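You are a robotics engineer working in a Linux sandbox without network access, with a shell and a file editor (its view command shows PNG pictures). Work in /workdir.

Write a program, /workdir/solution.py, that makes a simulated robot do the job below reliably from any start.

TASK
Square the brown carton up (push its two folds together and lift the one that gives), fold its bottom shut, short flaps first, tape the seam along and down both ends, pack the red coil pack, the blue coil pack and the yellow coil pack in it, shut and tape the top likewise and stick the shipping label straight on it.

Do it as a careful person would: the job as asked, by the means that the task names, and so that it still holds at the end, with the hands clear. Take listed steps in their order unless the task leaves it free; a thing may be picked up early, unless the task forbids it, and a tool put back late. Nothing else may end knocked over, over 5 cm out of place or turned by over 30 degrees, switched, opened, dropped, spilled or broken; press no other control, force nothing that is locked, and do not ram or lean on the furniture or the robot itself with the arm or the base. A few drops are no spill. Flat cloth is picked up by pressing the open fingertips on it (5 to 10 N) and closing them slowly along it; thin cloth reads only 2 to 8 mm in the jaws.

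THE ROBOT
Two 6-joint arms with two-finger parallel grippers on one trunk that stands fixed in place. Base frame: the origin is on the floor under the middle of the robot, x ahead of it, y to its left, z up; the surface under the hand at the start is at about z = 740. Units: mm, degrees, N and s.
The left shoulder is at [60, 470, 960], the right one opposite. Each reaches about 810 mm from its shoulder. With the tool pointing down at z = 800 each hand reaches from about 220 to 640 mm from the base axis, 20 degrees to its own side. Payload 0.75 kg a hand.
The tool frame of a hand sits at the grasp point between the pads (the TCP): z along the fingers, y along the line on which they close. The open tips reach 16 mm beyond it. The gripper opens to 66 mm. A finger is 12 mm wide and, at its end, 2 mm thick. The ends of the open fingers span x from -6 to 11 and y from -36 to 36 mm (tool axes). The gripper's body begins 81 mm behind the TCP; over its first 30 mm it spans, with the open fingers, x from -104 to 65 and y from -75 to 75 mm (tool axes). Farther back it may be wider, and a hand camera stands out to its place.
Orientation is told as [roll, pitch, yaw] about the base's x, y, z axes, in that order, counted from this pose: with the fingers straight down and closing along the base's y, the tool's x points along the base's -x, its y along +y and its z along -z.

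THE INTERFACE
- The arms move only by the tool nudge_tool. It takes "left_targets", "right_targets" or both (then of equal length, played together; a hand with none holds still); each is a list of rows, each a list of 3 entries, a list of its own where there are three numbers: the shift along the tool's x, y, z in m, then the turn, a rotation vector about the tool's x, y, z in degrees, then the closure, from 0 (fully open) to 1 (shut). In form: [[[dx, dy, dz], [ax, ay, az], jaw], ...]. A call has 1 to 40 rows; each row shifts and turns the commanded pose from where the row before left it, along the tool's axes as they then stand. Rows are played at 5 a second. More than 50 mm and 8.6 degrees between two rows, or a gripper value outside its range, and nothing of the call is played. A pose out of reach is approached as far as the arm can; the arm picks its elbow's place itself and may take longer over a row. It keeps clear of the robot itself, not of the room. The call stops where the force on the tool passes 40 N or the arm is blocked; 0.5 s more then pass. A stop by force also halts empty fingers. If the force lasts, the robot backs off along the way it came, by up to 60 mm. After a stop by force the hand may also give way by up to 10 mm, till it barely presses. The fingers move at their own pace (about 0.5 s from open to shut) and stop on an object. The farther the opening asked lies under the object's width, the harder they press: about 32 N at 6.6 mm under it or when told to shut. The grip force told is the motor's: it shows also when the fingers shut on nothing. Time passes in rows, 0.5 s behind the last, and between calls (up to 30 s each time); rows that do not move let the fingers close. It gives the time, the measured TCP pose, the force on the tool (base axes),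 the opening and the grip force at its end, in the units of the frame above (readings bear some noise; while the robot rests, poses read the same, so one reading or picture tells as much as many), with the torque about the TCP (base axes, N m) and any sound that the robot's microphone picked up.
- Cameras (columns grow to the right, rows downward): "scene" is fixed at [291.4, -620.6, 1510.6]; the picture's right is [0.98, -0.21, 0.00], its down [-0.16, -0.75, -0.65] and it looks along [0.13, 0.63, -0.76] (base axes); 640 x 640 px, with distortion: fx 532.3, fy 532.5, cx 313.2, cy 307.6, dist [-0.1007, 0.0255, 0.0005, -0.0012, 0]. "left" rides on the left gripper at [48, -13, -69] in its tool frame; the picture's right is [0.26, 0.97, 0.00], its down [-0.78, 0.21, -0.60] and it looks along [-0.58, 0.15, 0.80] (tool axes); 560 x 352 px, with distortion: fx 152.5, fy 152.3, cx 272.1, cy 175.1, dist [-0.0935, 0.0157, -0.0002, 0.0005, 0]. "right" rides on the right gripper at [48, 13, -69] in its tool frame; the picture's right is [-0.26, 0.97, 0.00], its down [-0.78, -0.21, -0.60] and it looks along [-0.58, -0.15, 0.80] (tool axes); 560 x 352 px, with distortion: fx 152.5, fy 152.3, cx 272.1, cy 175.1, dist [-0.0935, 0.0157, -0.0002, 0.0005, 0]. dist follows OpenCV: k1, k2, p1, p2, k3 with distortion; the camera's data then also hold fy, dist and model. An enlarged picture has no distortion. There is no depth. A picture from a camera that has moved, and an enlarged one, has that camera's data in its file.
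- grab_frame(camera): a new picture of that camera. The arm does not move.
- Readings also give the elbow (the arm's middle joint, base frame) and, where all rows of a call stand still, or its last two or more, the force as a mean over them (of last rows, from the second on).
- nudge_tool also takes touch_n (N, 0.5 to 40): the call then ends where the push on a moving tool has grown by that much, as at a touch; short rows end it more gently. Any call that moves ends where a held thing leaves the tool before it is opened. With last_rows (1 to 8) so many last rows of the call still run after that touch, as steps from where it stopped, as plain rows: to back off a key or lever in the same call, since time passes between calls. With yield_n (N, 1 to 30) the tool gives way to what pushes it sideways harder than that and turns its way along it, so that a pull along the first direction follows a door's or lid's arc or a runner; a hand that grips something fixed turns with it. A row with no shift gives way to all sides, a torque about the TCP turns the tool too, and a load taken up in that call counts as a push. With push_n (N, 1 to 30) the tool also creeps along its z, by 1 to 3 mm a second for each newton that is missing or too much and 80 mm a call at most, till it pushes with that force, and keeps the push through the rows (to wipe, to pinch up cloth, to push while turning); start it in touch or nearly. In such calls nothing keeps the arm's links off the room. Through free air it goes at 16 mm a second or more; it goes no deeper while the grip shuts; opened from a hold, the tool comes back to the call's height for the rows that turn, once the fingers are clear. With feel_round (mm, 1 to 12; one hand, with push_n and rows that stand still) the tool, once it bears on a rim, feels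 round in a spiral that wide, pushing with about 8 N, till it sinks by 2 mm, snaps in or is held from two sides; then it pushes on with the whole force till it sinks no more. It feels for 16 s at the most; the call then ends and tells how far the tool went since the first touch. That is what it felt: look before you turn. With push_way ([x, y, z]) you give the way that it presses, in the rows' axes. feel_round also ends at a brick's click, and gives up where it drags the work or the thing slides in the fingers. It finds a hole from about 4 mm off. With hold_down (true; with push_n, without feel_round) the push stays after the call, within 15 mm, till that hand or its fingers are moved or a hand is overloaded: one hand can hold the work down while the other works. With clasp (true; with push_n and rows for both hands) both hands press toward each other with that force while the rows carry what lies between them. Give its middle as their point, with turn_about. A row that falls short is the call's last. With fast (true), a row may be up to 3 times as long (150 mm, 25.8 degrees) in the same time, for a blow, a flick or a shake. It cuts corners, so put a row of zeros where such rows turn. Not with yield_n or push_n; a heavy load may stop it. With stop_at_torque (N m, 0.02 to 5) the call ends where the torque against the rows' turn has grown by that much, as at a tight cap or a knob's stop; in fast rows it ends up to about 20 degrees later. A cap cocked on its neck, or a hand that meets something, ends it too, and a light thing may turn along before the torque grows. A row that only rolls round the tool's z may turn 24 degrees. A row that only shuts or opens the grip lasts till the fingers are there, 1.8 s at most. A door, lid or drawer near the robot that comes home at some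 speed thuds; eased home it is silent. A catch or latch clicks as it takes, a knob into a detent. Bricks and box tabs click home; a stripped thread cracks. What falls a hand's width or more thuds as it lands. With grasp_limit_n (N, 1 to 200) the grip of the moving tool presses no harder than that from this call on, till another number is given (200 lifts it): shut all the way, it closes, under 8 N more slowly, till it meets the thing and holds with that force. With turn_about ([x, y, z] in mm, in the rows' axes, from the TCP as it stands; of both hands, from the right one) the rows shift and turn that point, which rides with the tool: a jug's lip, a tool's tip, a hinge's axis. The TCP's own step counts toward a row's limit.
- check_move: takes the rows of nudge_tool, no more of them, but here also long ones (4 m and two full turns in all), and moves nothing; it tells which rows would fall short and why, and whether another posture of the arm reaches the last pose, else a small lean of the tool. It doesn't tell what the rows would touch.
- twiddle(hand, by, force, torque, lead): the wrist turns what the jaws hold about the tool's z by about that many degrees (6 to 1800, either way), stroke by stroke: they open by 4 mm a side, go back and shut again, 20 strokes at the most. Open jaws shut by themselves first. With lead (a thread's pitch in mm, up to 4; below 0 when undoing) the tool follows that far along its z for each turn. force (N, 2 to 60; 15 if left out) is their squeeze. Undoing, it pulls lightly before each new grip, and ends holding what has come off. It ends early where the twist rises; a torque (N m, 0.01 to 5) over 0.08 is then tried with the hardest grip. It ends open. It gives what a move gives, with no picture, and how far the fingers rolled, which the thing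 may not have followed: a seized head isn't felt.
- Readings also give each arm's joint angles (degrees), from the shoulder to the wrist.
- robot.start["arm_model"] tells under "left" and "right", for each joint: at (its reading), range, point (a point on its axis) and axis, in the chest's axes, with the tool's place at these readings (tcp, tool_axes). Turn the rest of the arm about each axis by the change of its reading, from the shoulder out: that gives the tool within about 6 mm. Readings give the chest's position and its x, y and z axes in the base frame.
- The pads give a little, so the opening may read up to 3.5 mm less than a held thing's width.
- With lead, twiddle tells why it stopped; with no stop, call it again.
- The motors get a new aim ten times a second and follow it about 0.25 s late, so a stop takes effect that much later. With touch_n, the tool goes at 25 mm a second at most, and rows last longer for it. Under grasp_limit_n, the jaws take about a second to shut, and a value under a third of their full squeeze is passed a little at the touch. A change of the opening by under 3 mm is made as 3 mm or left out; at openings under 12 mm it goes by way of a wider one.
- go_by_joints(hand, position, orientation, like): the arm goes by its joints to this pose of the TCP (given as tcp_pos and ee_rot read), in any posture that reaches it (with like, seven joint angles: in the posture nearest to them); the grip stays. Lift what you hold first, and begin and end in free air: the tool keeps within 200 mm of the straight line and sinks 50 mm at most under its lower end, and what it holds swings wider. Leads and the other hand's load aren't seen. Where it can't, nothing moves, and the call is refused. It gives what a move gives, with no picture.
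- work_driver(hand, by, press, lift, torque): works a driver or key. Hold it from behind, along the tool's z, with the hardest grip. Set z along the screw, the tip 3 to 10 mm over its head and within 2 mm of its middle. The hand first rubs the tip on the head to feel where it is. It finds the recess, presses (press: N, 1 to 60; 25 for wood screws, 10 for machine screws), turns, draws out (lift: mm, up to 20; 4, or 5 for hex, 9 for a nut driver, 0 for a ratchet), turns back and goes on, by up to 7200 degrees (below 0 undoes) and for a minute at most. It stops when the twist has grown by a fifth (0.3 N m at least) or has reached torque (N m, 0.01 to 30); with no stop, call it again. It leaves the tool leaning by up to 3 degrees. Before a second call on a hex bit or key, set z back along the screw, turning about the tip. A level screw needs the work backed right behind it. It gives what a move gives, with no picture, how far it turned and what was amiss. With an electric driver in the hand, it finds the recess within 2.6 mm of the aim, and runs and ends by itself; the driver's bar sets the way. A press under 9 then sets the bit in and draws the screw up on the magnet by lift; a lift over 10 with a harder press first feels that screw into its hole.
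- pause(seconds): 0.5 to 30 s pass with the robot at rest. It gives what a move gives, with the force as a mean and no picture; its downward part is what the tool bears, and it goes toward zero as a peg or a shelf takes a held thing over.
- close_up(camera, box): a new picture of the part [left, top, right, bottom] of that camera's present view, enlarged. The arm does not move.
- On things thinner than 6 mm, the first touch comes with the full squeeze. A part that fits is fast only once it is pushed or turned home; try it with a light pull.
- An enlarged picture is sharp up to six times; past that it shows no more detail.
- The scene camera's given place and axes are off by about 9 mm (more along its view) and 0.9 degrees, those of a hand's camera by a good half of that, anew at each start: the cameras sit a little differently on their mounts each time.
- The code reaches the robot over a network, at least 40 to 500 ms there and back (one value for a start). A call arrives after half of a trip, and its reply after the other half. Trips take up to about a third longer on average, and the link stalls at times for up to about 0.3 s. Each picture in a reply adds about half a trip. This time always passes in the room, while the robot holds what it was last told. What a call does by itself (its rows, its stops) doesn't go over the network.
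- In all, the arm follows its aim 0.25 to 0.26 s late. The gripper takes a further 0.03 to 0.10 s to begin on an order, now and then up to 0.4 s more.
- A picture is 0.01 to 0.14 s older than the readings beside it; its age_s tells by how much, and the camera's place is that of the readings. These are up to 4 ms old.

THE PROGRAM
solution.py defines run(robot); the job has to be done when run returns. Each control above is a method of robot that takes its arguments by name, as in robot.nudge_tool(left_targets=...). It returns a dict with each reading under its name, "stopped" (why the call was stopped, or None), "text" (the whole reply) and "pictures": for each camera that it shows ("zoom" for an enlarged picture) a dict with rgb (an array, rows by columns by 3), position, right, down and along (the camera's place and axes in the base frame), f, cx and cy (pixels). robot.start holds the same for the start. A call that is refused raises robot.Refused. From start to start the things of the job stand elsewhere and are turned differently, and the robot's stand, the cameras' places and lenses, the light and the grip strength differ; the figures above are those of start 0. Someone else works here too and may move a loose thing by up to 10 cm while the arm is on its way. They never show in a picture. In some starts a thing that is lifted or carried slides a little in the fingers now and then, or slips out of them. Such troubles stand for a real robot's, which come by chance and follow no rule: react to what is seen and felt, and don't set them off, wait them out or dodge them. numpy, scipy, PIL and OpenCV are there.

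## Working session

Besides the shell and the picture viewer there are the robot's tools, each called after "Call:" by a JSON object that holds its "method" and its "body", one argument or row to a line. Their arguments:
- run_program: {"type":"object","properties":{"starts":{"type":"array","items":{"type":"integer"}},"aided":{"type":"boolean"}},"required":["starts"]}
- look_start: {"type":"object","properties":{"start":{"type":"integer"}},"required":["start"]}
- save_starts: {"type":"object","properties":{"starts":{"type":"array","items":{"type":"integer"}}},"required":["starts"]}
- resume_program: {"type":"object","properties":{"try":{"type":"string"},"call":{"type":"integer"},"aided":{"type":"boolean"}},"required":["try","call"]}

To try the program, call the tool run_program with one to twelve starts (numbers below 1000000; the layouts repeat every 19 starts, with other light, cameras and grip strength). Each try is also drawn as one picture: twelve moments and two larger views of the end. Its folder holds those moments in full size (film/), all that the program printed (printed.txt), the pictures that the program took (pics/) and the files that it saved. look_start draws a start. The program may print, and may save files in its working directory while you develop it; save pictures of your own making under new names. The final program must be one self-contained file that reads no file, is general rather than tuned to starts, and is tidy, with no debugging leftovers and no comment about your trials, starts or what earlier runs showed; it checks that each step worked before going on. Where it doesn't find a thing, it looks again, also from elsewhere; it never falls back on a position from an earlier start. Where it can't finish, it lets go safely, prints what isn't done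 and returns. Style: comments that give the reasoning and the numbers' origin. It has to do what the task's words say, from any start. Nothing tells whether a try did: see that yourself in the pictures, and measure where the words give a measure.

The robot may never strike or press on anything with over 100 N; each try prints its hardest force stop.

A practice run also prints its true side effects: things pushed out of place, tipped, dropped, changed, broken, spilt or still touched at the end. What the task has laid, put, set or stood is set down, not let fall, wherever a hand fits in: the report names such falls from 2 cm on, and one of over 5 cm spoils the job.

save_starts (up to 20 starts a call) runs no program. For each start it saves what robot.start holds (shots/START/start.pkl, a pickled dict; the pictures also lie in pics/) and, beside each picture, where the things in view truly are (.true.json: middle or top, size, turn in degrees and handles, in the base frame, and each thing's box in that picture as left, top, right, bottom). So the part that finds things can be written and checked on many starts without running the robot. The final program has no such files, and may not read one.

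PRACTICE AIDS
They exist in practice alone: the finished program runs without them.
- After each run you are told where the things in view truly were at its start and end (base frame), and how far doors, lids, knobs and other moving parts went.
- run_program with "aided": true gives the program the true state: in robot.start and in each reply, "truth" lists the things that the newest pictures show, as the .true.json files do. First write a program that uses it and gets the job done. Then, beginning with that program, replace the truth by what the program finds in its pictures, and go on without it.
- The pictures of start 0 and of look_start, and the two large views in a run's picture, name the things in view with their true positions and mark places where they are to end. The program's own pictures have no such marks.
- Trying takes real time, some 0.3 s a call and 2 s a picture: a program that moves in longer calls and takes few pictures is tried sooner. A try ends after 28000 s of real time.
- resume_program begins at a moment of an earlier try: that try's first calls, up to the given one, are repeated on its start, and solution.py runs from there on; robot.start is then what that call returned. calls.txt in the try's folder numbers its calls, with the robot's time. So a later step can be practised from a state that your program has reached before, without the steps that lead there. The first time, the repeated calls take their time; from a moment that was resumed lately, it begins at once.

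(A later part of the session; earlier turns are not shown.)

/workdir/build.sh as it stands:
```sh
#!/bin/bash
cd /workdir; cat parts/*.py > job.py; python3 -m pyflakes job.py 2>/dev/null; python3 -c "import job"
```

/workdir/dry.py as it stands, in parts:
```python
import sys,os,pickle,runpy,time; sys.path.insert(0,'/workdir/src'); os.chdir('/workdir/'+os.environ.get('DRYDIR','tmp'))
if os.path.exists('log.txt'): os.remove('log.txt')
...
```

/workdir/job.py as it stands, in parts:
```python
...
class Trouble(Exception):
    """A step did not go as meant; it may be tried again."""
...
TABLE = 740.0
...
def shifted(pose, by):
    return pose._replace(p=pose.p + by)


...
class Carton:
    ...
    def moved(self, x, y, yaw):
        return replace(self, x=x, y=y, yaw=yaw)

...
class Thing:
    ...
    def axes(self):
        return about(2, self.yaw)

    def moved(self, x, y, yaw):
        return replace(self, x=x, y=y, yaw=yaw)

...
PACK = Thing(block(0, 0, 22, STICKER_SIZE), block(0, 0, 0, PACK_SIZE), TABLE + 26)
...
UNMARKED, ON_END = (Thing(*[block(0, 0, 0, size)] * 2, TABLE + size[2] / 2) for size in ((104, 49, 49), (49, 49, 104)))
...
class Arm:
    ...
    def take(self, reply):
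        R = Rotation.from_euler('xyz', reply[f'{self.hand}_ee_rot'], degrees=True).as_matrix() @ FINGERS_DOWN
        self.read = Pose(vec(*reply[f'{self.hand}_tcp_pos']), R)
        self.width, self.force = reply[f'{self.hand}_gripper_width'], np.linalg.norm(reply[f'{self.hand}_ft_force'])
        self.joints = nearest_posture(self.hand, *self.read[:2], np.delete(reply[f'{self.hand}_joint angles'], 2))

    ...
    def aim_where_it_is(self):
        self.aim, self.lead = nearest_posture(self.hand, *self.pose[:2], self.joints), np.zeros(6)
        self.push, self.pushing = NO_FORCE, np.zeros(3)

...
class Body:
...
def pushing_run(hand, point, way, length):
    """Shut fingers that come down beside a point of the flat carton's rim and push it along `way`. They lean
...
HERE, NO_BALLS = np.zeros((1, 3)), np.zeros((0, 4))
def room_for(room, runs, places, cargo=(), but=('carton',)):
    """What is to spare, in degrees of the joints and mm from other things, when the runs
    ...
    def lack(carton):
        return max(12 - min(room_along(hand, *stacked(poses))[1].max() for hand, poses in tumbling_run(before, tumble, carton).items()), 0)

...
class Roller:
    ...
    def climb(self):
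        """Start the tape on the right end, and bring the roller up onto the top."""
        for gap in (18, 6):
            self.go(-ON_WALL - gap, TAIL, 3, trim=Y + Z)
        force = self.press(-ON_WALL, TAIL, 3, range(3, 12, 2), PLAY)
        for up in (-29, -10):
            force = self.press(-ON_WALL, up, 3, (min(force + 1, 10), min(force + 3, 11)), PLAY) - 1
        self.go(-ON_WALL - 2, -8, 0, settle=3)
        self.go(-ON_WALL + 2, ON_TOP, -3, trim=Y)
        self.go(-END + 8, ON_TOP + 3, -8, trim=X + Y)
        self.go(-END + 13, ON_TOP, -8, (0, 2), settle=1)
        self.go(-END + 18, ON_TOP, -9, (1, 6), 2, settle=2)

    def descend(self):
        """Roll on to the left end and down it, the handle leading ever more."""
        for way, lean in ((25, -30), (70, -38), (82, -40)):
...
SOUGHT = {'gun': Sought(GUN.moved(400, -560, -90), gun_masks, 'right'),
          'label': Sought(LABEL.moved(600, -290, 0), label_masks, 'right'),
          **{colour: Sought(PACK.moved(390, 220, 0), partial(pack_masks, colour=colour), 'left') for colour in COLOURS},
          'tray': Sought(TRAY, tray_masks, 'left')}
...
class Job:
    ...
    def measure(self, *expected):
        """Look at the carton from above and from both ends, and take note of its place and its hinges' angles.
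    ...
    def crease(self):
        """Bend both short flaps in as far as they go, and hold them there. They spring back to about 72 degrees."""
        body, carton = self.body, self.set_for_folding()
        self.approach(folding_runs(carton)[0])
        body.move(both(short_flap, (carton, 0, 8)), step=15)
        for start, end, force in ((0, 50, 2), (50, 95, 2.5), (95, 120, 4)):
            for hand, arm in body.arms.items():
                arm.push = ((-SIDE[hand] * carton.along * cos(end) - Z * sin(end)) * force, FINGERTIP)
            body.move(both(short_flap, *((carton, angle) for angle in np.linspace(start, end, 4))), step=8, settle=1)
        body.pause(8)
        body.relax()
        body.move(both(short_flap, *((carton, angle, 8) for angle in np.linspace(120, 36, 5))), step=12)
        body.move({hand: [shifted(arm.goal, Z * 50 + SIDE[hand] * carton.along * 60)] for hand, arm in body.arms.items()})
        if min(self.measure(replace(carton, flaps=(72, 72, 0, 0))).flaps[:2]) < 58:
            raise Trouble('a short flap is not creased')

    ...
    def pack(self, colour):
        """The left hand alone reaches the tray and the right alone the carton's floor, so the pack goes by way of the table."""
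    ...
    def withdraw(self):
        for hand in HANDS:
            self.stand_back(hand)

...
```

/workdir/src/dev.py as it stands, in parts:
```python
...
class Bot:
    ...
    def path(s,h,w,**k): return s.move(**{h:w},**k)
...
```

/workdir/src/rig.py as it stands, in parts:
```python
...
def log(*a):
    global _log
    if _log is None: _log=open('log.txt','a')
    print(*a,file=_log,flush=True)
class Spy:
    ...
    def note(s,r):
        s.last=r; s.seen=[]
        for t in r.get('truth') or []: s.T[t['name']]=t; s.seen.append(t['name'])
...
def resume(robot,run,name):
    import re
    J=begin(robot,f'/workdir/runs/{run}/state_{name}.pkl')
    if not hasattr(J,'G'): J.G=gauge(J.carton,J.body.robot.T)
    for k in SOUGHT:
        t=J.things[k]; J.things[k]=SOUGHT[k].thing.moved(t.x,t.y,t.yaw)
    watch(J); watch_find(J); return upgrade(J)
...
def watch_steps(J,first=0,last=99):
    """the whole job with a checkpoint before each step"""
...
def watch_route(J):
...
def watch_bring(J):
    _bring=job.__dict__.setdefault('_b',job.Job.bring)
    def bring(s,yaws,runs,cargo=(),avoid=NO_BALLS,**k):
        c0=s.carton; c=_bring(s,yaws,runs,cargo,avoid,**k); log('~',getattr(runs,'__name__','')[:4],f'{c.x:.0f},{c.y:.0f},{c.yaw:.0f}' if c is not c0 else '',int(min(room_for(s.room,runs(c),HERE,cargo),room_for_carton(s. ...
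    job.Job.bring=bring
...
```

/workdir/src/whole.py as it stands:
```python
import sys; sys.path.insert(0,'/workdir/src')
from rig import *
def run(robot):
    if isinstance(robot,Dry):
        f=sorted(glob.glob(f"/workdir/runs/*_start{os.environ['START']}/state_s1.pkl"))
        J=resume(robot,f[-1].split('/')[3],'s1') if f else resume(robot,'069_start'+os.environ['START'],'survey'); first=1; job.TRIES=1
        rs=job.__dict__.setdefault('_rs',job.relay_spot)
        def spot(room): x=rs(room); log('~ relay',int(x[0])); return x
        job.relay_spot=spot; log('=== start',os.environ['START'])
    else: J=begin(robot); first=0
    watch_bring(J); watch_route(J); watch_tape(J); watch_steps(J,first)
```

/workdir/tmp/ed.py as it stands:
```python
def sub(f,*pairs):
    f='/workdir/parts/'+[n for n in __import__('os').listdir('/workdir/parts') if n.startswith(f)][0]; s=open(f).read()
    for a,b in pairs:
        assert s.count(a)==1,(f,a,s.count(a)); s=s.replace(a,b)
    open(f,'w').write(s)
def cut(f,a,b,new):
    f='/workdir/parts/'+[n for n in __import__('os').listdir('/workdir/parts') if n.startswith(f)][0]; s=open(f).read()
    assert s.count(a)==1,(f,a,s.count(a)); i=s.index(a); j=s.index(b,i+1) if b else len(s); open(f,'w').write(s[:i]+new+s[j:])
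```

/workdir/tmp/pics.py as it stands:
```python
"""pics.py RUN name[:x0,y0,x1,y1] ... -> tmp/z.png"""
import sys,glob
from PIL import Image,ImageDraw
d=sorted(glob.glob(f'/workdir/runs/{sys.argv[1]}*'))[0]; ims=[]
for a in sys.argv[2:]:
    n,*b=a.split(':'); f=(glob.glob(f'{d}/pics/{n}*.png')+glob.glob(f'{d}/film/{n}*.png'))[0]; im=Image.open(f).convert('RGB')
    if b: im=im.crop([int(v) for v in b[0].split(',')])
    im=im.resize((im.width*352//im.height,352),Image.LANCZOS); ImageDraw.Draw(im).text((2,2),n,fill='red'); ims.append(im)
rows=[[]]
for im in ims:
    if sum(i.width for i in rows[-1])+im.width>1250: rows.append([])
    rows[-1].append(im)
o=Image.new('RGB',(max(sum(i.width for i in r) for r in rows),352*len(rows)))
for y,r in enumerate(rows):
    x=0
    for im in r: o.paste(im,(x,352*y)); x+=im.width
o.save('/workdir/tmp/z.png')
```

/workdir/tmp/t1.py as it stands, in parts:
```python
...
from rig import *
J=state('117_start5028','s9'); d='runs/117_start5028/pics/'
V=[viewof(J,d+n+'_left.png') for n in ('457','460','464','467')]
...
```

```bash
cd /workdir; cut -c1-230 runs/120_start5028/log.txt | sed 's/ lb90.*//; s/ rb90.*//; s/ lt0.*//'; tail -5 runs/120_start5028/printed.txt
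```

```text
[366] find red coil pack 130 (416,132,-3) [-0.3  3.1 -0.9]
~ pack  17
[371] find red coil pack 8 (418,132,-3) [ 2.3  2.9 -0.6]
[375] hold red [33.  6. 27.]
[377] hold red [33.  6. 27.]
[385] find red coil pack 130 (327,16,2) [-3.6 -1.1 -0.1]
[390] find red coil pack 8 (331,17,1) [ 0.1 -0.2 -0.5]
[394] hold red [34.  4. 26.]
[397] !! ['stopped in row 5 (right hand): the held thing left the tool; the commanded pose is now the measured one']
[397] TROUBLE pack the red pack: stopped in row 5 (right hand): the held thing left the tool; the commanded pose is now the measured one ['pack2313', 'approach1866', 'approach1156', 'travel1134', 'play1053', 'call1020']
[397] recover
[407] seen (464.2,-141.7) -81.0 w90 f[1 0 0 3] 0.96 d [-1. -1.] true [ 464.2 -141.8  792. ] -80.2
[412] find red coil pack 130 (415,51,13) [ 1.1 -6.  -3.6]
[433] seen (478.1,-164.9) -80.3 w91 f[2 1 1 2] 0.95 d [-6. -3.] true [ 477.6 -165.1  792. ] -79.7
~ pack 478,-165,-80 13
[438] find red coil pack 8 (424,59,15) [10.3  2.2 -2.1]
[442] hold red [42. -7. 25.]
[444] hold red [41. -7. 18.]
[452] find red coil pack 130 (328,-3,3) [-3.9 -2.   0.2]
[457] find red coil pack 8 (332,-2,2) [ 0.1 -0.5 -0.8]
[461] hold red [34.  5. 27.]
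[467] hold red [34.  5. 24.]
[477] seen (478.0,-164.9) -80.3 w91 f[2 1 0 3] 0.99 d [-0.  0.] true [ 477.6 -165.1  792. ] -79.7
## checkpoint s10 call 477 t None
pack the red pack: stopped in row 5 (right hand): the held thing left the tool; the commanded pose is now the measured one
```

```bash
cd /workdir; cat dryall.sh; cat dry.py 2>/dev/null | head -20; cat > solution.py <<'E'
import sys; sys.path.insert(0,'/workdir/src')
from rig import *
def run(robot):
    J=resume(robot,'117_start5028','s9'); b=J.body; watch_bring(J); watch_route(J); b.robot.n=431
    for a in b.arms.values(): a.take(robot.start); a.aim_where_it_is(); a.command=None
    J.note('red',replace(PACK,z=TABLE+22).moved(365,15,1))
    def toppling(room,pack,colour):
        way=-pack.axes[:,0]; hand='left'
        run={hand: [shifted(pose, Z * 90) for pose in pushing_run(hand, pack.centre - way * 27, way, 60)[hand]]}
        log('topple',pack.x,pack.y,pack.yaw,room_for(room,[run],HERE,but=(colour,)))
        return run,UNMARKED.moved(*(pack.centre + way * 80)[:2], pack.yaw)
    job.toppling=toppling
    ff=job.find_fallen_pack
    def f(*a):
        p=ff(*a); log('fallen',p and (p.x,p.y,p.yaw,p.z),b.robot.T.get('red coil pack')); return p
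    job.find_fallen_pack=f
    watch_steps(J,9,9)
E
sed -n 430,434p runs/117_start5028/calls.txt
```

```text
#!/bin/bash
# dryall.sh STARTS : dry runs of the whole job, two at a time
cd /workdir; ./build.sh; cp src/whole.py solution.py
printf "%s\n" "$@" | timeout 3000 xargs -P2 -I{} sh -c 'mkdir -p tmp/dry{}; DRYDIR=tmp/dry{} OMP_NUM_THREADS=1 OPENBLAS_NUM_THREADS=1 python3 dry.py {} | cut -c1-300 > tmp/dry{}/out.txt'
for s in "$@"; do echo "$((s%19)) $(cat tmp/dry$s/out.txt | sed 's/dry ok, //' | tr '\n' ' ') $(grep -v "^## check\|tape \[\|recover\|GAVE\|===" tmp/dry$s/log.txt | sed 's/^~ //;s/  / /' | uniq | cut -c1-200 | paste -sd'|' | cut -c1-420)"; done
import sys,os,pickle,runpy,time; sys.path.insert(0,'/workdir/src'); os.chdir('/workdir/'+os.environ.get('DRYDIR','tmp'))
if os.path.exists('log.txt'): os.remove('log.txt')
import rig
import job,re
# in a dry run the checks on what was felt are switched off
src=open('/workdir/job.py').read(); i=src.index('class Job:')
exec(compile(src[:i].count('\n')*'\n'+re.sub(r"raise Trouble\(f?['\"][^\n]*(fingers|tape|hand|label|not s|does not l|moved)[^\n]*\)\n",'pass\n',src[i:]),'/workdir/job.py','exec'),job.__dict__); rig.Job=job.Job
for s in sys.argv[1:] or ['5']:
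    os.environ['START']=s
    R=rig.Dry(pickle.load(open(f'/workdir/shots/{int(s)%19}/start.pkl','rb'))); t=time.time()
    try: runpy.run_path('/workdir/solution.py')['run'](R); print(s,'dry ok, rows',R.rows,'cpu',round(time.time()-t,1))
    except Exception as e:
        import traceback; print(s,[l.strip()[15:] for l in traceback.format_exc().split('\n') if 'workdir' in l][1:],repr(e))
430 1042.2 s nudge_tool
431 1042.5 s grab_frame
432 1046.5 s nudge_tool
433 1049.5 s nudge_tool
434 1050.8 s nudge_tool
```

```bash
cd /workdir; sed -i 's#/workdir/solution.py#/workdir/src/whole.py#' dry.py; sed -i 's#; cp src/whole.py solution.py##' dryall.sh; (./dryall.sh $(cat tmp/starts) > tmp/dryall.txt 2>&1 &); sleep 3; echo started
```

```text
started
```

Call:
{"method": "resume_program", "body": {
  "try": "117_start5028",
  "call": 431,
  "aided": true
}}

```text
start 5028: the program ran to its end; ended at 1277 s after 124 calls; force stops 0; side effects: none; picture: runs/121_start5028/film.png
truly, at the start (base frame, mm): brown carton middle [388.0, -130.0, 742.0], turned -100.0 degrees; red coil pack middle [411.0, 126.0, 766.0], turned 87.0 degrees; brown carton inside top [344.0, -122.0, 818.0], turned -100.0 degrees; blue coil pack middle [418.0, 214.0, 766.0], turned 85.0 degrees; yellow coil pack middle [425.0, 302.0, 766.0], turned 88.0 degrees; shipping label middle [605.0, -367.0, 815.0], turned -87.0 degrees; grey pack tray middle [418.0, 214.0, 747.0], turned 86.0 degrees; brown carton left bottom flap middle [310.0, -81.0, 748.0], turned to 0.0 degrees (shut 90.0, open 0.0); brown carton front bottom flap middle [301.0, -115.0, 742.0], turned to 0.0 degrees (shut 90.0, open 0.0); brown carton left wall middle [394.0, -95.0, 748.0], turned to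 2.0 degrees (shut 90.0, open 0.0); brown carton back bottom flap middle [276.0, -263.0, 751.0], turned to 0.0 degrees (shut 90.0, open 0.0); brown carton back wall middle [363.0, -278.0, 751.0], turned to 178.0 degrees (shut 90.0, open 0.0); blue work shirt middle [625.0, 288.0, 784.0], its own corners (two of the hem, then the upper outer ends) [[533.0, 280.0, 743.0], [636.0, 306.0, 742.0], [545.0, 164.0, 752.0], [558.0, 347.0, 741.0]], the middle of its top edge [734.0, 257.0, 745.0], 12% lying open; brown carton right bottom flap middle [274.0, -298.0, 744.0], turned to -0.0 degrees (shut 90.0, open 0.0); brown carton left top flap middle [478.0, -109.0, 748.0], turned to 0.0 degrees (shut 90.0, open 0.0); brown carton right wall middle [358.0, -312.0, 744.0], turned to 2.0 degrees (shut 90.0, open 0.0)
truly, at the end (base frame, mm): brown carton middle [531.0, -125.0, 792.0], turned -83.0 degrees; red coil pack middle [408.0, -290.0, 792.0], turned -134.0 degrees; brown carton inside top [455.0, -134.0, 748.0], turned -83.0 degrees; blue coil pack middle [418.0, 214.0, 766.0], turned 85.0 degrees; yellow coil pack middle [425.0, 302.0, 766.0], turned 88.0 degrees; shipping label middle [605.0, -367.0, 815.0], turned -87.0 degrees; brown carton right top flap middle [468.0, -244.0, 877.0], turned to 0.7 degrees (shut 90.0, open 0.0); brown carton back top flap middle [379.0, -143.0, 881.0], turned to 1.1 degrees (shut 90.0, open 0.0); brown carton right wall middle [468.0, -245.0, 792.0], turned to 89.8 degrees (shut 90.0, open 0.0); brown carton front top flap middle [531.0, -125.0, 881.0], turned to 0.8 degrees (shut 90.0, open 0.0); brown carton back wall middle [379.0, -143.0, 792.0], turned to 90.2 degrees (shut 90.0, open 0.0); grey pack tray middle [418.0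, 214.0, 747.0], turned 86.0 degrees; brown carton right bottom flap middle [464.0, -207.0, 746.0], turned to 89.8 degrees (shut 90.0, open 0.0); blue work shirt middle [625.0, 288.0, 784.0], its own corners (two of the hem, then the upper outer ends) [[533.0, 280.0, 743.0], [636.0, 306.0, 742.0], [545.0, 164.0, 752.0], [558.0, 347.0, 741.0]], the middle of its top edge [734.0, 257.0, 745.0], 12% lying open; brown carton left top flap middle [442.0, -23.0, 877.0], turned to 0.3 degrees (shut 90.0, open 0.0); label feeder middle [631.0, -366.0, 777.0], turned -87.0 degrees
truly, parts that move: brown carton left bottom flap turns from 90 (shut) to 0 (open) degrees: 0 at the start, 0 to 89.8 on the way, 89.8 at the end; brown carton front bottom flap turns from 90 (shut) to 0 (open) degrees: 0 at the start, 0 to 90.1 on the way, 90.1 at the end; brown carton left wall turns from 90 (shut) to 0 (open) degrees: 2 at the start, 2 to 89.8 on the way, 89.8 at the end; brown carton back bottom flap turns from 90 (shut) to 0 (open) degrees: 0 at the start, 0 to 90 on the way, 90 at the end; brown carton back wall turns from 90 (shut) to 0 (open) degrees: 178 at the start, 90.2 to 178 on the way, 90.2 at the end; brown carton right bottom flap turns from 90 (shut) to 0 (open) degrees: -0 at the start, -0 to 89.8 on the way, 89.8 at the end; brown carton left top flap turns from 90 (shut) to 0 (open) degrees: 0 at the start, 0 to 0.3 on the way, 0.3 at the end; brown carton right wall turns from 90 (shut) to 0 (open) degrees: 2 at the start, 2 to 89.8 on the way, 89.8 at the end
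pack the red pack: the red pack is not to be seen
pack the red pack: the red pack is not to be seen
pack the red pack: the red pack is not to be seen
pack the red pack: the red pack is not to be seen
pack the red pack: the red pack is not to be seen
```

```bash
cd /workdir; cut -c1-260 runs/121_start5028/log.txt | sed 's/ lb90.*//; s/ rb90.*//; s/ lt0.*//'; tail -5 runs/121_start5028/printed.txt
```

```text
[436] find red coil pack 130 None 
[439] find red coil pack 200 None 
[442] find red coil pack 200 None 
[445] find red coil pack 200 None 
[445] find label coil pack 8 None 
fallen None {'name': 'red coil pack', 'centre': [408.0, -290.0, 792.0], 'size': [54.0, 104.0, 44.0], 'yaw': -134.0, 'tilt': 90, 'foot_top_z': [740.0, 844.0]}
[445] TROUBLE pack the red pack: the red pack is not to be seen ['pack2301', 'locate_pack2241', 'locate1786']
[445] recover
[455] seen (464.1,-133.9) -83.2 w93 f[-1  7  1  2] 0.97 d [-1.  7.] true [ 463.6 -130.3  792. ] -82.5
[460] find red coil pack 130 None 
[463] find red coil pack 200 None 
[466] find red coil pack 200 None 
[469] find red coil pack 200 None 
[469] find label coil pack 8 None 
fallen None {'name': 'red coil pack', 'centre': [408.0, -290.0, 792.0], 'size': [54.0, 104.0, 44.0], 'yaw': -134.0, 'tilt': 90, 'foot_top_z': [740.0, 844.0]}
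[469] TROUBLE pack the red pack: the red pack is not to be seen ['pack2301', 'locate_pack2241', 'locate1786']
[469] recover
[479] seen (463.9,-131.3) -83.3 w91 f[1 2 1 3] 0.97 d [-0.  3.] true [ 463.6 -130.3  792. ] -82.5
[484] find red coil pack 130 None 
[487] find red coil pack 200 None 
[490] find red coil pack 200 None 
[493] find red coil pack 200 None 
[493] find label coil pack 8 None 
fallen None {'name': 'red coil pack', 'centre': [408.0, -290.0, 792.0], 'size': [54.0, 104.0, 44.0], 'yaw': -134.0, 'tilt': 90, 'foot_top_z': [740.0, 844.0]}
[493] TROUBLE pack the red pack: the red pack is not to be seen ['pack2301', 'locate_pack2241', 'locate1786']
[493] recover
[503] seen (463.9,-131.2) -83.2 w91 f[1 2 1 3] 0.98 d [-0.  0.] true [ 463.6 -130.3  792. ] -82.5
[508] find red coil pack 130 None 
[511] find red coil pack 200 None 
[514] find red coil pack 200 None 
[517] find red coil pack 200 None 
[517] find label coil pack 8 None 
fallen None {'name': 'red coil pack', 'centre': [408.0, -290.0, 792.0], 'size': [54.0, 104.0, 44.0], 'yaw': -134.0, 'tilt': 90, 'foot_top_z': [740.0, 844.0]}
[517] TROUBLE pack the red pack: the red pack is not to be seen ['pack2301', 'locate_pack2241', 'locate1786']
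[517] recover
[527] seen (463.9,-131.5) -83.4 w91 f[1 2 1 3] 0.98 d [ 0. -0.] true [ 463.6 -130.3  792. ] -82.5
[532] find red coil pack 130 None 
[535] find red coil pack 200 None 
[538] find red coil pack 200 None 
[541] find red coil pack 200 None 
[541] find label coil pack 8 None 
fallen None {'name': 'red coil pack', 'centre': [408.0, -290.0, 792.0], 'size': [54.0, 104.0, 44.0], 'yaw': -134.0, 'tilt': 90, 'foot_top_z': [740.0, 844.0]}
[541] TROUBLE pack the red pack: the red pack is not to be seen ['pack2301', 'locate_pack2241', 'locate1786']
GAVE UP pack the red pack
[541] recover
[551] seen (464.1,-131.7) -83.2 w91 f[1 2 1 3] 0.98 d [ 0. -0.] true [ 463.6 -130.3  792. ] -82.5
pack the red pack: the red pack is not to be seen
pack the red pack: the red pack is not to be seen
pack the red pack: the red pack is not to be seen
pack the red pack: the red pack is not to be seen
pack the red pack: the red pack is not to be seen
```

```bash
cd /workdir; ls runs/121_start5028/pics | grep png | head -8; ls runs/121_start5028/film | head -20; python3 tmp/pics.py 121_start5028 $(ls runs/121_start5028/pics | grep png | head -5 | sed 's/.png//'); cat tmp/dryall.txt
```

```text
485_left.png
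490_left.png
493_left.png
497_left.png
500_left.png
506_right.png
508_right.png
510_left.png
00_910s.png
01_958s.png
02_958s.png
03_1010s.png
04_1063s.png
05_1063s.png
06_1123s.png
07_1123s.png
08_1183s.png
09_1245s.png
10_1245s.png
11_1277s.png
```

View /workdir/tmp/z.png

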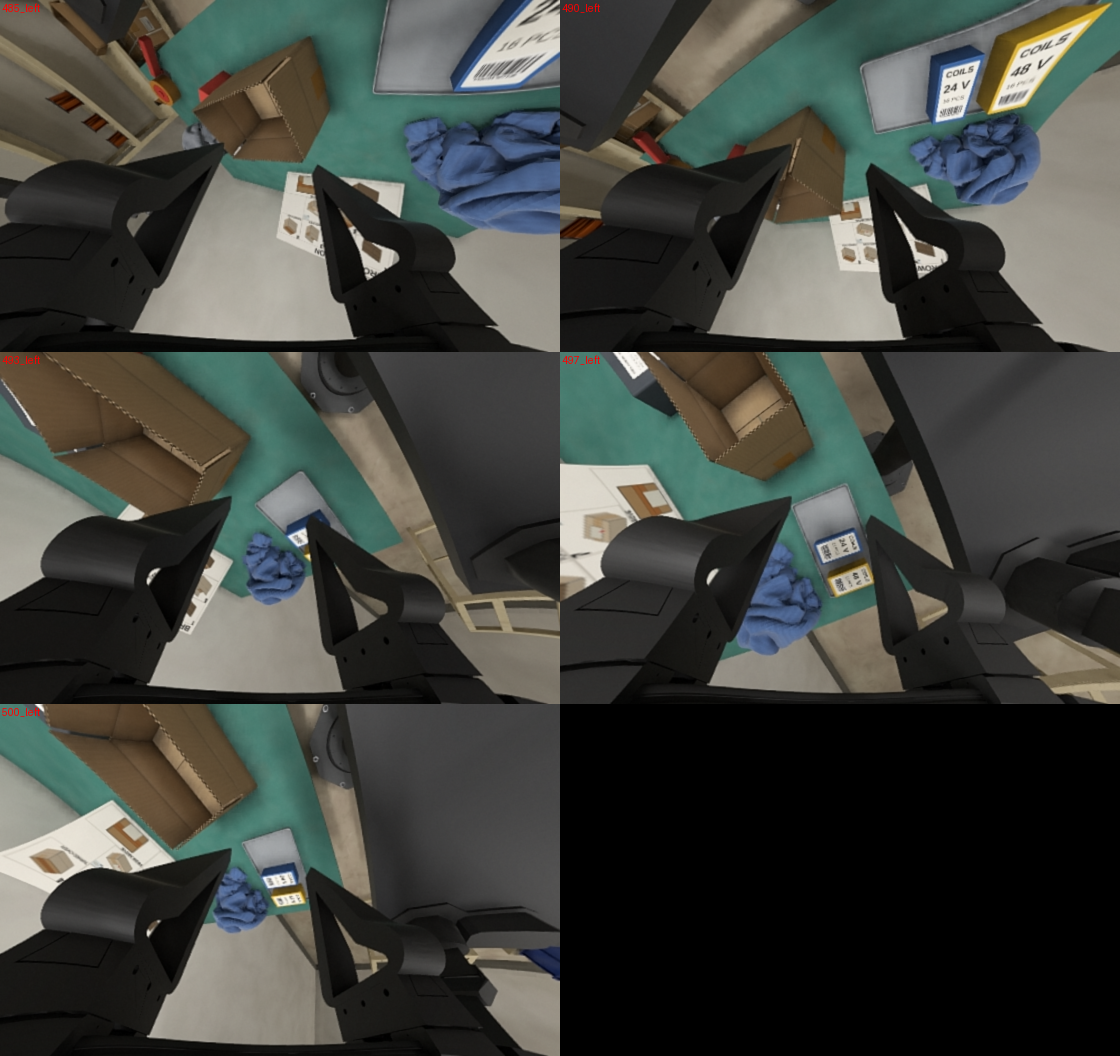

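```bash
cd /workdir; cat > solution.py <<'E'
import sys; sys.path.insert(0,'/workdir/src')
from rig import *
def run(robot):
    J=resume(robot,'117_start5028','s9'); b=J.body; watch_bring(J); watch_route(J); b.robot.n=431
    for a in b.arms.values(): a.take(robot.start); a.aim_where_it_is(); a.command=None
    J.note('red',replace(PACK,z=TABLE+22).moved(400,-290,1)); J.withdraw(); J.measure()
    job.SOUGHT['red']=job.SOUGHT['red']._replace(hand='right')
    tp=job.toppling
    def toppling(room,pack,colour):
        run,after=tp(room,pack,colour)
        log('topple',pack.x,pack.y,pack.yaw,list(run),room_for(room,[run],HERE,but=(colour,)),after.x,after.y)
        return run,after
    job.toppling=toppling
    ff=job.find_fallen_pack
    def f(*a):
        p=ff(*a); log('fallen',p and (p.x,p.y,p.yaw,p.z),b.robot.T.get('red coil pack')); return p
    job.find_fallen_pack=f; job.TRIES=2
    watch_steps(J,9,9)
E
```

```text
(no output)
```

Call:
{"method": "resume_program", "body": {
  "try": "117_start5028",
  "call": 431,
  "aided": true
}}

```text
start 5028: the program ran to its end; ended at 1166 s after 62 calls; force stops 0; side effects: none; picture: runs/122_start5028/film.png
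truly, at the start (base frame, mm): brown carton middle [388.0, -130.0, 742.0], turned -100.0 degrees; red coil pack middle [411.0, 126.0, 766.0], turned 87.0 degrees; brown carton inside top [344.0, -122.0, 818.0], turned -100.0 degrees; blue coil pack middle [418.0, 214.0, 766.0], turned 85.0 degrees; yellow coil pack middle [425.0, 302.0, 766.0], turned 88.0 degrees; shipping label middle [605.0, -367.0, 815.0], turned -87.0 degrees; grey pack tray middle [418.0, 214.0, 747.0], turned 86.0 degrees; brown carton left bottom flap middle [310.0, -81.0, 748.0], turned to 0.0 degrees (shut 90.0, open 0.0); brown carton front bottom flap middle [301.0, -115.0, 742.0], turned to 0.0 degrees (shut 90.0, open 0.0); brown carton left wall middle [394.0, -95.0, 748.0], turned to 2.0 degrees (shut 90.0, open 0.0); brown carton back bottom flap middle [276.0, -263.0, 751.0], turned to 0.0 degrees (shut 90.0, open 0.0); brown carton back wall middle [363.0, -278.0, 751.0], turned to 178.0 degrees (shut 90.0, open 0.0); blue work shirt middle [625.0, 288.0, 784.0], its own corners (two of the hem, then the upper outer ends) [[533.0, 280.0, 743.0], [636.0, 306.0, 742.0], [545.0, 164.0, 752.0], [558.0, 347.0, 741.0]], the middle of its top edge [734.0, 257.0, 745.0], 12% lying open; brown carton right bottom flap middle [274.0, -298.0, 744.0], turned to -0.0 degrees (shut 90.0, open 0.0); brown carton left top flap middle [478.0, -109.0, 748.0], turned to 0.0 degrees (shut 90.0, open 0.0); brown carton right wall middle [358.0, -312.0, 744.0], turned to 2.0 degrees (shut 90.0, open 0.0)
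truly, at the end (base frame, mm): brown carton middle [529.0, -115.0, 792.0], turned -84.0 degrees; red coil pack middle [462.0, -133.0, 771.0], turned -175.0 degrees; blue coil pack middle [418.0, 214.0, 766.0], turned 85.0 degrees; yellow coil pack middle [425.0, 302.0, 766.0], turned 88.0 degrees; shipping label middle [605.0, -367.0, 815.0], turned -87.0 degrees; brown carton left top flap middle [441.0, -11.0, 877.0], turned to 0.3 degrees (shut 90.0, open 0.0); brown carton right top flap middle [463.0, -227.0, 877.0], turned to 9.3 degrees (shut 90.0, open 0.0); brown carton back top flap middle [377.0, -130.0, 881.0], turned to 1.1 degrees (shut 90.0, open 0.0); brown carton left wall middle [441.0, -11.0, 792.0], turned to 89.8 degrees (shut 90.0, open 0.0); brown carton front top flap middle [528.0, -115.0, 881.0], turned to 1.0 degrees (shut 90.0, open 0.0); brown carton right wall middle [463.0, -234.0, 792.0], turned to 89.8 degrees (shut 90.0, open 0.0); brown carton back wall middle [376.0, -130.0, 792.0], turned to 90.2 degrees (shut 90.0, open 0.0); brown carton left bottom flap middle [445.0, -49.0, 745.0], turned to 89.8 degrees (shut 90.0, open 0.0); label feeder middle [631.0, -366.0, 777.0], turned -87.0 degrees; brown carton right bottom flap middle [460.0, -196.0, 745.0], turned to 89.8 degrees (shut 90.0, open 0.0); grey pack tray middle [418.0, 214.0, 747.0], turned 86.0 degrees
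truly, parts that move: brown carton left bottom flap turns from 90 (shut) to 0 (open) degrees: 0 at the start, 0 to 89.8 on the way, 89.8 at the end; brown carton front bottom flap turns from 90 (shut) to 0 (open) degrees: 0 at the start, 0 to 90.1 on the way, 90.1 at the end; brown carton left wall turns from 90 (shut) to 0 (open) degrees: 2 at the start, 2 to 89.8 on the way, 89.8 at the end; brown carton back bottom flap turns from 90 (shut) to 0 (open) degrees: 0 at the start, 0 to 90 on the way, 90 at the end; brown carton back wall turns from 90 (shut) to 0 (open) degrees: 178 at the start, 90.2 to 178 on the way, 90.2 at the end; brown carton right bottom flap turns from 90 (shut) to 0 (open) degrees: -0 at the start, -0 to 89.8 on the way, 89.8 at the end; brown carton left top flap turns from 90 (shut) to 0 (open) degrees: 0 at the start, 0 to 0.3 on the way, 0.3 at the end; brown carton right wall turns from 90 (shut) to 0 (open) degrees: 2 at the start, 2 to 89.8 on the way, 89.8 at the end
```

```bash
cd /workdir; cut -c1-260 runs/122_start5028/log.txt | sed 's/ lb90.*//; s/ rb90.*//; s/ lt0.*//'; tail -5 runs/122_start5028/printed.txt
```

```text
[441] seen (463.6,-130.3) -83.2 w91 f[1 1 1 3] 0.98 d [-1. 11.] true [ 463.6 -130.3  792. ] -82.5
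[444] find red coil pack 130 None 
[447] find red coil pack 200 None 
[450] find red coil pack 200 None 
[453] find red coil pack 200 None 
[453] find label coil pack 8 (413,-287,46) 
fallen (np.float64(412.97755139607466), np.float64(-287.0266929572939), np.float64(45.93857256762847), 792.0) {'name': 'red coil pack', 'centre': [408.0, -290.0, 792.0], 'size': [54.0, 104.0, 44.0], 'yaw': -134.0, 'tilt': 90, 'foot_top_z': [740.0, 844.0]}
topple 412.97755139607466 -287.0266929572939 45.93857256762847 ['right'] [-6.5] 357.3432167434895 -344.51426385539463
[461] find red coil pack 130 None 
[464] find red coil pack 200 None 
[467] find red coil pack 200 None 
[470] find red coil pack 200 None 
[470] find label coil pack 8 (364,-345,47) 
fallen (np.float64(363.51485908000194), np.float64(-344.6796771579132), np.float64(46.93606012374364), 764.5) {'name': 'red coil pack', 'centre': [353.0, -347.0, 767.0], 'size': [54.0, 104.0, 44.0], 'yaw': -133.0, 'tilt': 90, 'foot_top_z': [740.0, 794.0]}
~ pack  17
[475] find red coil pack 8 None 
[493] seen (460.9,-118.6) -84.3 w91 f[ 2 11  1  3] 0.99 d [-3. 12.] true [ 460.4 -118.8  792. ] -83.6
## checkpoint s10 call 493 t None
```

```bash
cd /workdir; python3 - <<'E'
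import sys; sys.path.insert(0,'/workdir/tmp')
from ed import *
sub('75',('''        self.go(-END + 18, ON_TOP, -9, (1, 6), 2, settle=2)
''','''        self.go(-END + 18, ON_TOP, -9, (1, 6), 2, settle=2)
        if self.lack[0] > 19:
            raise Trouble('the roller has not come up onto the top')
'''))
E
for x in "5020 4 5" "5030 2 3" "5022 9 10"; do set -- $x; echo "= $1"; awk "/s$2 call/{f=1} /s$3 call/{f=0} f" runs/117_start$1/log.txt | cut -c1-190 | sed 's/ lt0.*//' | head -22; done; cat tmp/dryall.txt
```

```text
= 5020
## checkpoint s4 call 122 t None
[138] seen (341.0,-124.6) -87.7 w91 f[ 3 -2  3  0] 0.97 d [-1.  2.] true [ 342.6 -125.1  866. ] -87.7 lb0 rb0 Fb0 bb0
[156] seen (340.2,-125.0) -87.7 w91 f[72 57  2  1] 0.94 d [-1. -0.] true [ 341.6 -125.1  866. ] -87.7 lb76 rb75 Fb0 bb0
[156] TROUBLE fold the bottom's short flaps: a short flap is not creased ['crease2011']
[156] recover
[170] seen (342.8,-124.8) -87.4 w90 f[73 60  0  2] 0.95 d [3. 0.] true [ 341.6 -125.1  866. ] -87.7 rb75 lb76 Fb0 bb0 rt0
[190] seen (341.7,-123.8) -87.6 w90 f[73 78  1  1] 0.94 d [-1.  1.] true [ 341.6 -125.1  866. ] -87.7 lb76 rb76 Fb0 bb0
= 5030
## checkpoint s2 call 52 t None
[70] seen (381.4,-243.3) -93.1 w44 f[0 0 0 0] 0.30 d [-24.   1.] true ? lb0 Fb0 bb0 bt0
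[76] seen (398.5,-263.4) -92.8 w2 f[0 0 0 0] 0.93 d [ -7. -19.] true ? lb0 Fb0 bb0
[76] seen (398.5,-263.4) -92.8 w2 f[0 0 0 0] 0.93 d [ -7. -19.] true ? lb0 Fb0 bb0
[94] seen (365.1,-274.3) -85.7 w2 f[0 0 0 0] 1.00 d [ -3. -12.] true ? lb0 Fb0 bb0 bt0
[111] seen (354.5,-258.8) -82.7 w2 f[0 0 0 0] 1.00 d [-10.   3.] true ? lb0 Fb0 bb0
[122] force [16. 30.] ['attempt2376', 'square1898']
[123] force [16. 31.] ['attempt2376', 'square1898']
[124] TROUBLE square the carton up: the fingers are not on the folds ['square1908']
[124] recover
[140] seen (354.4,-259.5) -83.1 w2 f[0 0 0 0] 1.00 d [-0. -1.] true ? lb0 Fb0 bb0
[156] force [35. 23.] ['attempt2376', 'square1923']
[173] seen (349.8,-195.4) -82.9 w85 f[0 0 0 0] 1.00 d [  5. -10.] true [ 350.  -197.   818.5] -82.7 bb0 lb0 rb0 Fb0 bt0 rt0
= 5022
## checkpoint s9 call 360 t None
[363] find red coil pack 130 (447,301,-1) [ 6.9  0.1 -0.8]
~ pack  11
[368] find red coil pack 8 (443,302,-1) [ 2.4  0.3 -0.1]
[372] hold red [30.  9. 26.]
[374] hold red [30. 10. 26.]
[382] find red coil pack 130 (368,19,-1) [-1.7 -0.7 -0.4]
[387] find red coil pack 8 (372,19,-1) [ 2.2 -0.4 -0.1]
[389] force [ 6. 37.] ['attempt2376', 'pack2260']
[390] TROUBLE pack the red pack: the fingers missed the red pack ['pack2260', 'take_pack2216']
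[390] recover
[403] seen (480.1,-149.0) -79.8 w90 f[1 0 4 1] 0.98 d [-1.  0.] true [ 480.1 -148.9  792. ] -79.4 lb90 rb90
[408] find red coil pack 130 (429,26,-2) [-2.2  2.  -0.2]
[427] seen (513.0,-177.4) -85.5 w90 f[0 1 2 1] 0.99 d [13.  2.] true [ 512.3 -176.8  792. ] -85.0 rb90 lb90 bb90 rt0
~ pack 513,-177,-85 15
[432] find red coil pack 8 (433,25,-2) [1.8 0.8 0. ]
[436] hold red [35.  8. 26.]
[438] hold red [35.  8. 26.]
[446] find red coil pack 130 (368,-0,-1) [-1.8 -1.1 -1.3]
[451] find red coil pack 8 (371,0,-0) [ 1.2 -0.5 -0.7]
[455] hold red [33.  6. 27.]
[461] hold red [34.  7. 28.]
```

```bash
cd /workdir; python3 - <<'E'
import sys; sys.path.insert(0,'/workdir/tmp')
from ed import *
sub('80',(""".flaps[:2]) < 58:""",""".flaps[:2]) < 50:"""))
E
for i in $(seq 1 50); do pgrep -f dryall.sh >/dev/null || break; sleep 10; done; cat tmp/dryall.txt | cut -c1-250
```

```text
(no output)
```

```bash
cd /workdir; ./build.sh; cp src/whole.py solution.py; rm -rf tmp/parts_123; cp -r parts tmp/parts_123; for s in $(cat tmp/starts); do echo "$((s%19)) $(cat tmp/dry$s/out.txt | sed 's/dry ok, //' | tr '\n' ' ' | cut -c1-150) $(grep -v "^## check\|tape \[\|recover\|GAVE\|===" tmp/dry$s/log.txt | sed 's/^~ //;s/  / /' | uniq | cut -c1-200 | paste -sd'|' | cut -c1-250)"; done
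```

```text
0 3002 rows 4671 cpu 90.8  tapi 360,-200,-35 15|<lam 340,-170,-85 22|relay 20|relay 22|relay 20|pack 11|relay 20|pack 11|relay 20|pack 11|relay 20|tapi 380,-250,-50 11|labe 340,-60,-80 22|labe 22
1 2015 rows 4915 cpu 94.3  tapi 390,-210,-40 12|<lam 370,-160,-80 22|relay 22|pack 15|relay 22|pack 15|relay 22|pack 15|relay 22|tapi 400,-220,-40 19|labe 360,-60,-80 21|labe 21
2 2016 rows 4753 cpu 83.4  tapi 390,-210,-40 12|<lam 380,-200,-80 18|relay 13|relay 22|relay 13|pack 8|relay 13|pack 8|relay 13|pack 8|relay 13|tapi 400,-220,-40 15|labe 360,-160,-80 22|labe 22
3 3005 rows 5002 cpu 96.5  tapi 390,-210,-40 12|<lam 360,-180,-80 20|relay 17|relay 22|relay 17|pack 12|relay 17|pack 12|relay 17|pack 12|relay 17|tapi 410,-160,-35 14|labe 400,-140,-80 22|labe 22
4 3006 rows 4728 cpu 107.5  tapi 350,-190,-35 13|<lam 330,-140,-90 22|relay 17|relay 22|relay 17|pack 10|relay 17|pack 10|relay 17|pack 10|relay 17|tapi 400,-110,-30 -1|labe 390,-70,-80 22|labe 22
5 3007 rows 4730 cpu 95.0  tapi 390,-210,-40 12|<lam 360,-170,-80 21|relay -2|relay 22|pack 13|relay 22|pack 13|relay 22|pack 13|relay 22|tapi 390,-240,-45 16|labe 370,-130,-80 22|labe 22
6 3008 rows 4735 cpu 91.0  tapi 420,-220,-45 6|<lam 400,-180,-80 18|relay -10|relay 16|relay 20|relay 16|pack 16|relay 16|pack 16|relay 16|pack 16|relay 16|tapi 430,-180,-40 12|labe 13
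7 2021 rows 4881 cpu 99.0  tapi 390,-210,-40 12|<lam 370,-180,-80 20|relay 22|pack 16|relay 22|pack 16|relay 22|pack 16|relay 22|tapi 410,-160,-35 14|labe 400,-130,-80 22|labe 22
8 1015 rows 4816 cpu 94.7  tapi 390,-210,-40 12|<lam 360,-160,-80 22|relay 18|relay 22|relay 18|pack 17|relay 18|pack 17|relay 18|pack 17|relay 18|tapi 400,-220,-40 19|labe 380,-110,-80 22|labe 22
9 3011 rows 4843 cpu 108.9  tapi 360,-200,-35 15|<lam 340,-170,-85 22|relay 22|pack 14|relay 22|pack 14|relay 22|pack 14|relay 22|tapi 400,-140,-35 8|labe 400,-60,-90 22|labe 22
10 3012 rows 4646 cpu 97.8  tapi 360,-190,-35 14|<lam 340,-170,-85 22|relay 18|relay 22|relay 18|pack 15|relay 18|pack 15|relay 18|pack 15|relay 18|tapi 350,-260,-55 6|labe 330,-10,-90 22|labe 22
11 1018 rows 4561 cpu 93.4  tapi 360,-200,-35 15|<lam 330,-170,-80 22|relay 21|relay 22|relay 21|pack 14|relay 21|pack 14|relay 21|pack 14|relay 21|tapi 400,-110,-30 1|labe 400,-100,-80 22|labe 22
12 3014 rows 4896 cpu 81.3  tapi 390,-210,-40 12|<lam 370,-160,-80 22|relay -4|relay 22|pack 16|relay 22|pack 16|relay 22|pack 16|relay 22|tapi 410,-180,-35 16|labe 400,-170,-50 20|labe 20
13 3015 rows 4971 cpu 86.8  tapi 380,-210,-40 13|<lam 340,-170,-85 22|relay 22|pack 14|relay 22|pack 14|relay 22|pack 14|relay 22|tapi 370,-250,-50 12|labe 360,-110,-80 22|labe 22
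14 2028 rows 4672 cpu 83.1  tapi 400,-200,-40 7|<lam 400,-200,-80 13|relay -2|relay 14|relay 17|relay 14|pack 12|relay 14|pack 12|relay 14|pack 12|relay 14|tapi 430,-210,-40 16|labe 10
15 2029 rows 4692 cpu 89.9  tapi 360,-200,-35 15|<lam 340,-170,-85 22|relay 22|pack 14|relay 22|pack 14|relay 22|pack 14|relay 22|tapi 380,-230,-45 12|labe 350,-90,-80 22|labe 22
16  tapi 360,-200,-35 15|<lam 330,-160,-85 22|relay 18|relay 22|relay 18|pack 17|relay 18|pack 17|relay 18|pack 17|relay 18
17  tapi 360,-200,-35 15
18 3020 rows 4768 cpu 72.5  tapi 360,-200,-35 15|<lam 330,-150,-85 22|relay 17|relay 22|relay 17|pack 18|relay 17|pack 18|relay 17|pack 18|relay 17|fold 14|tapi 380,-200,-45 6|labe 350,-30,-80 22|labe 22
```

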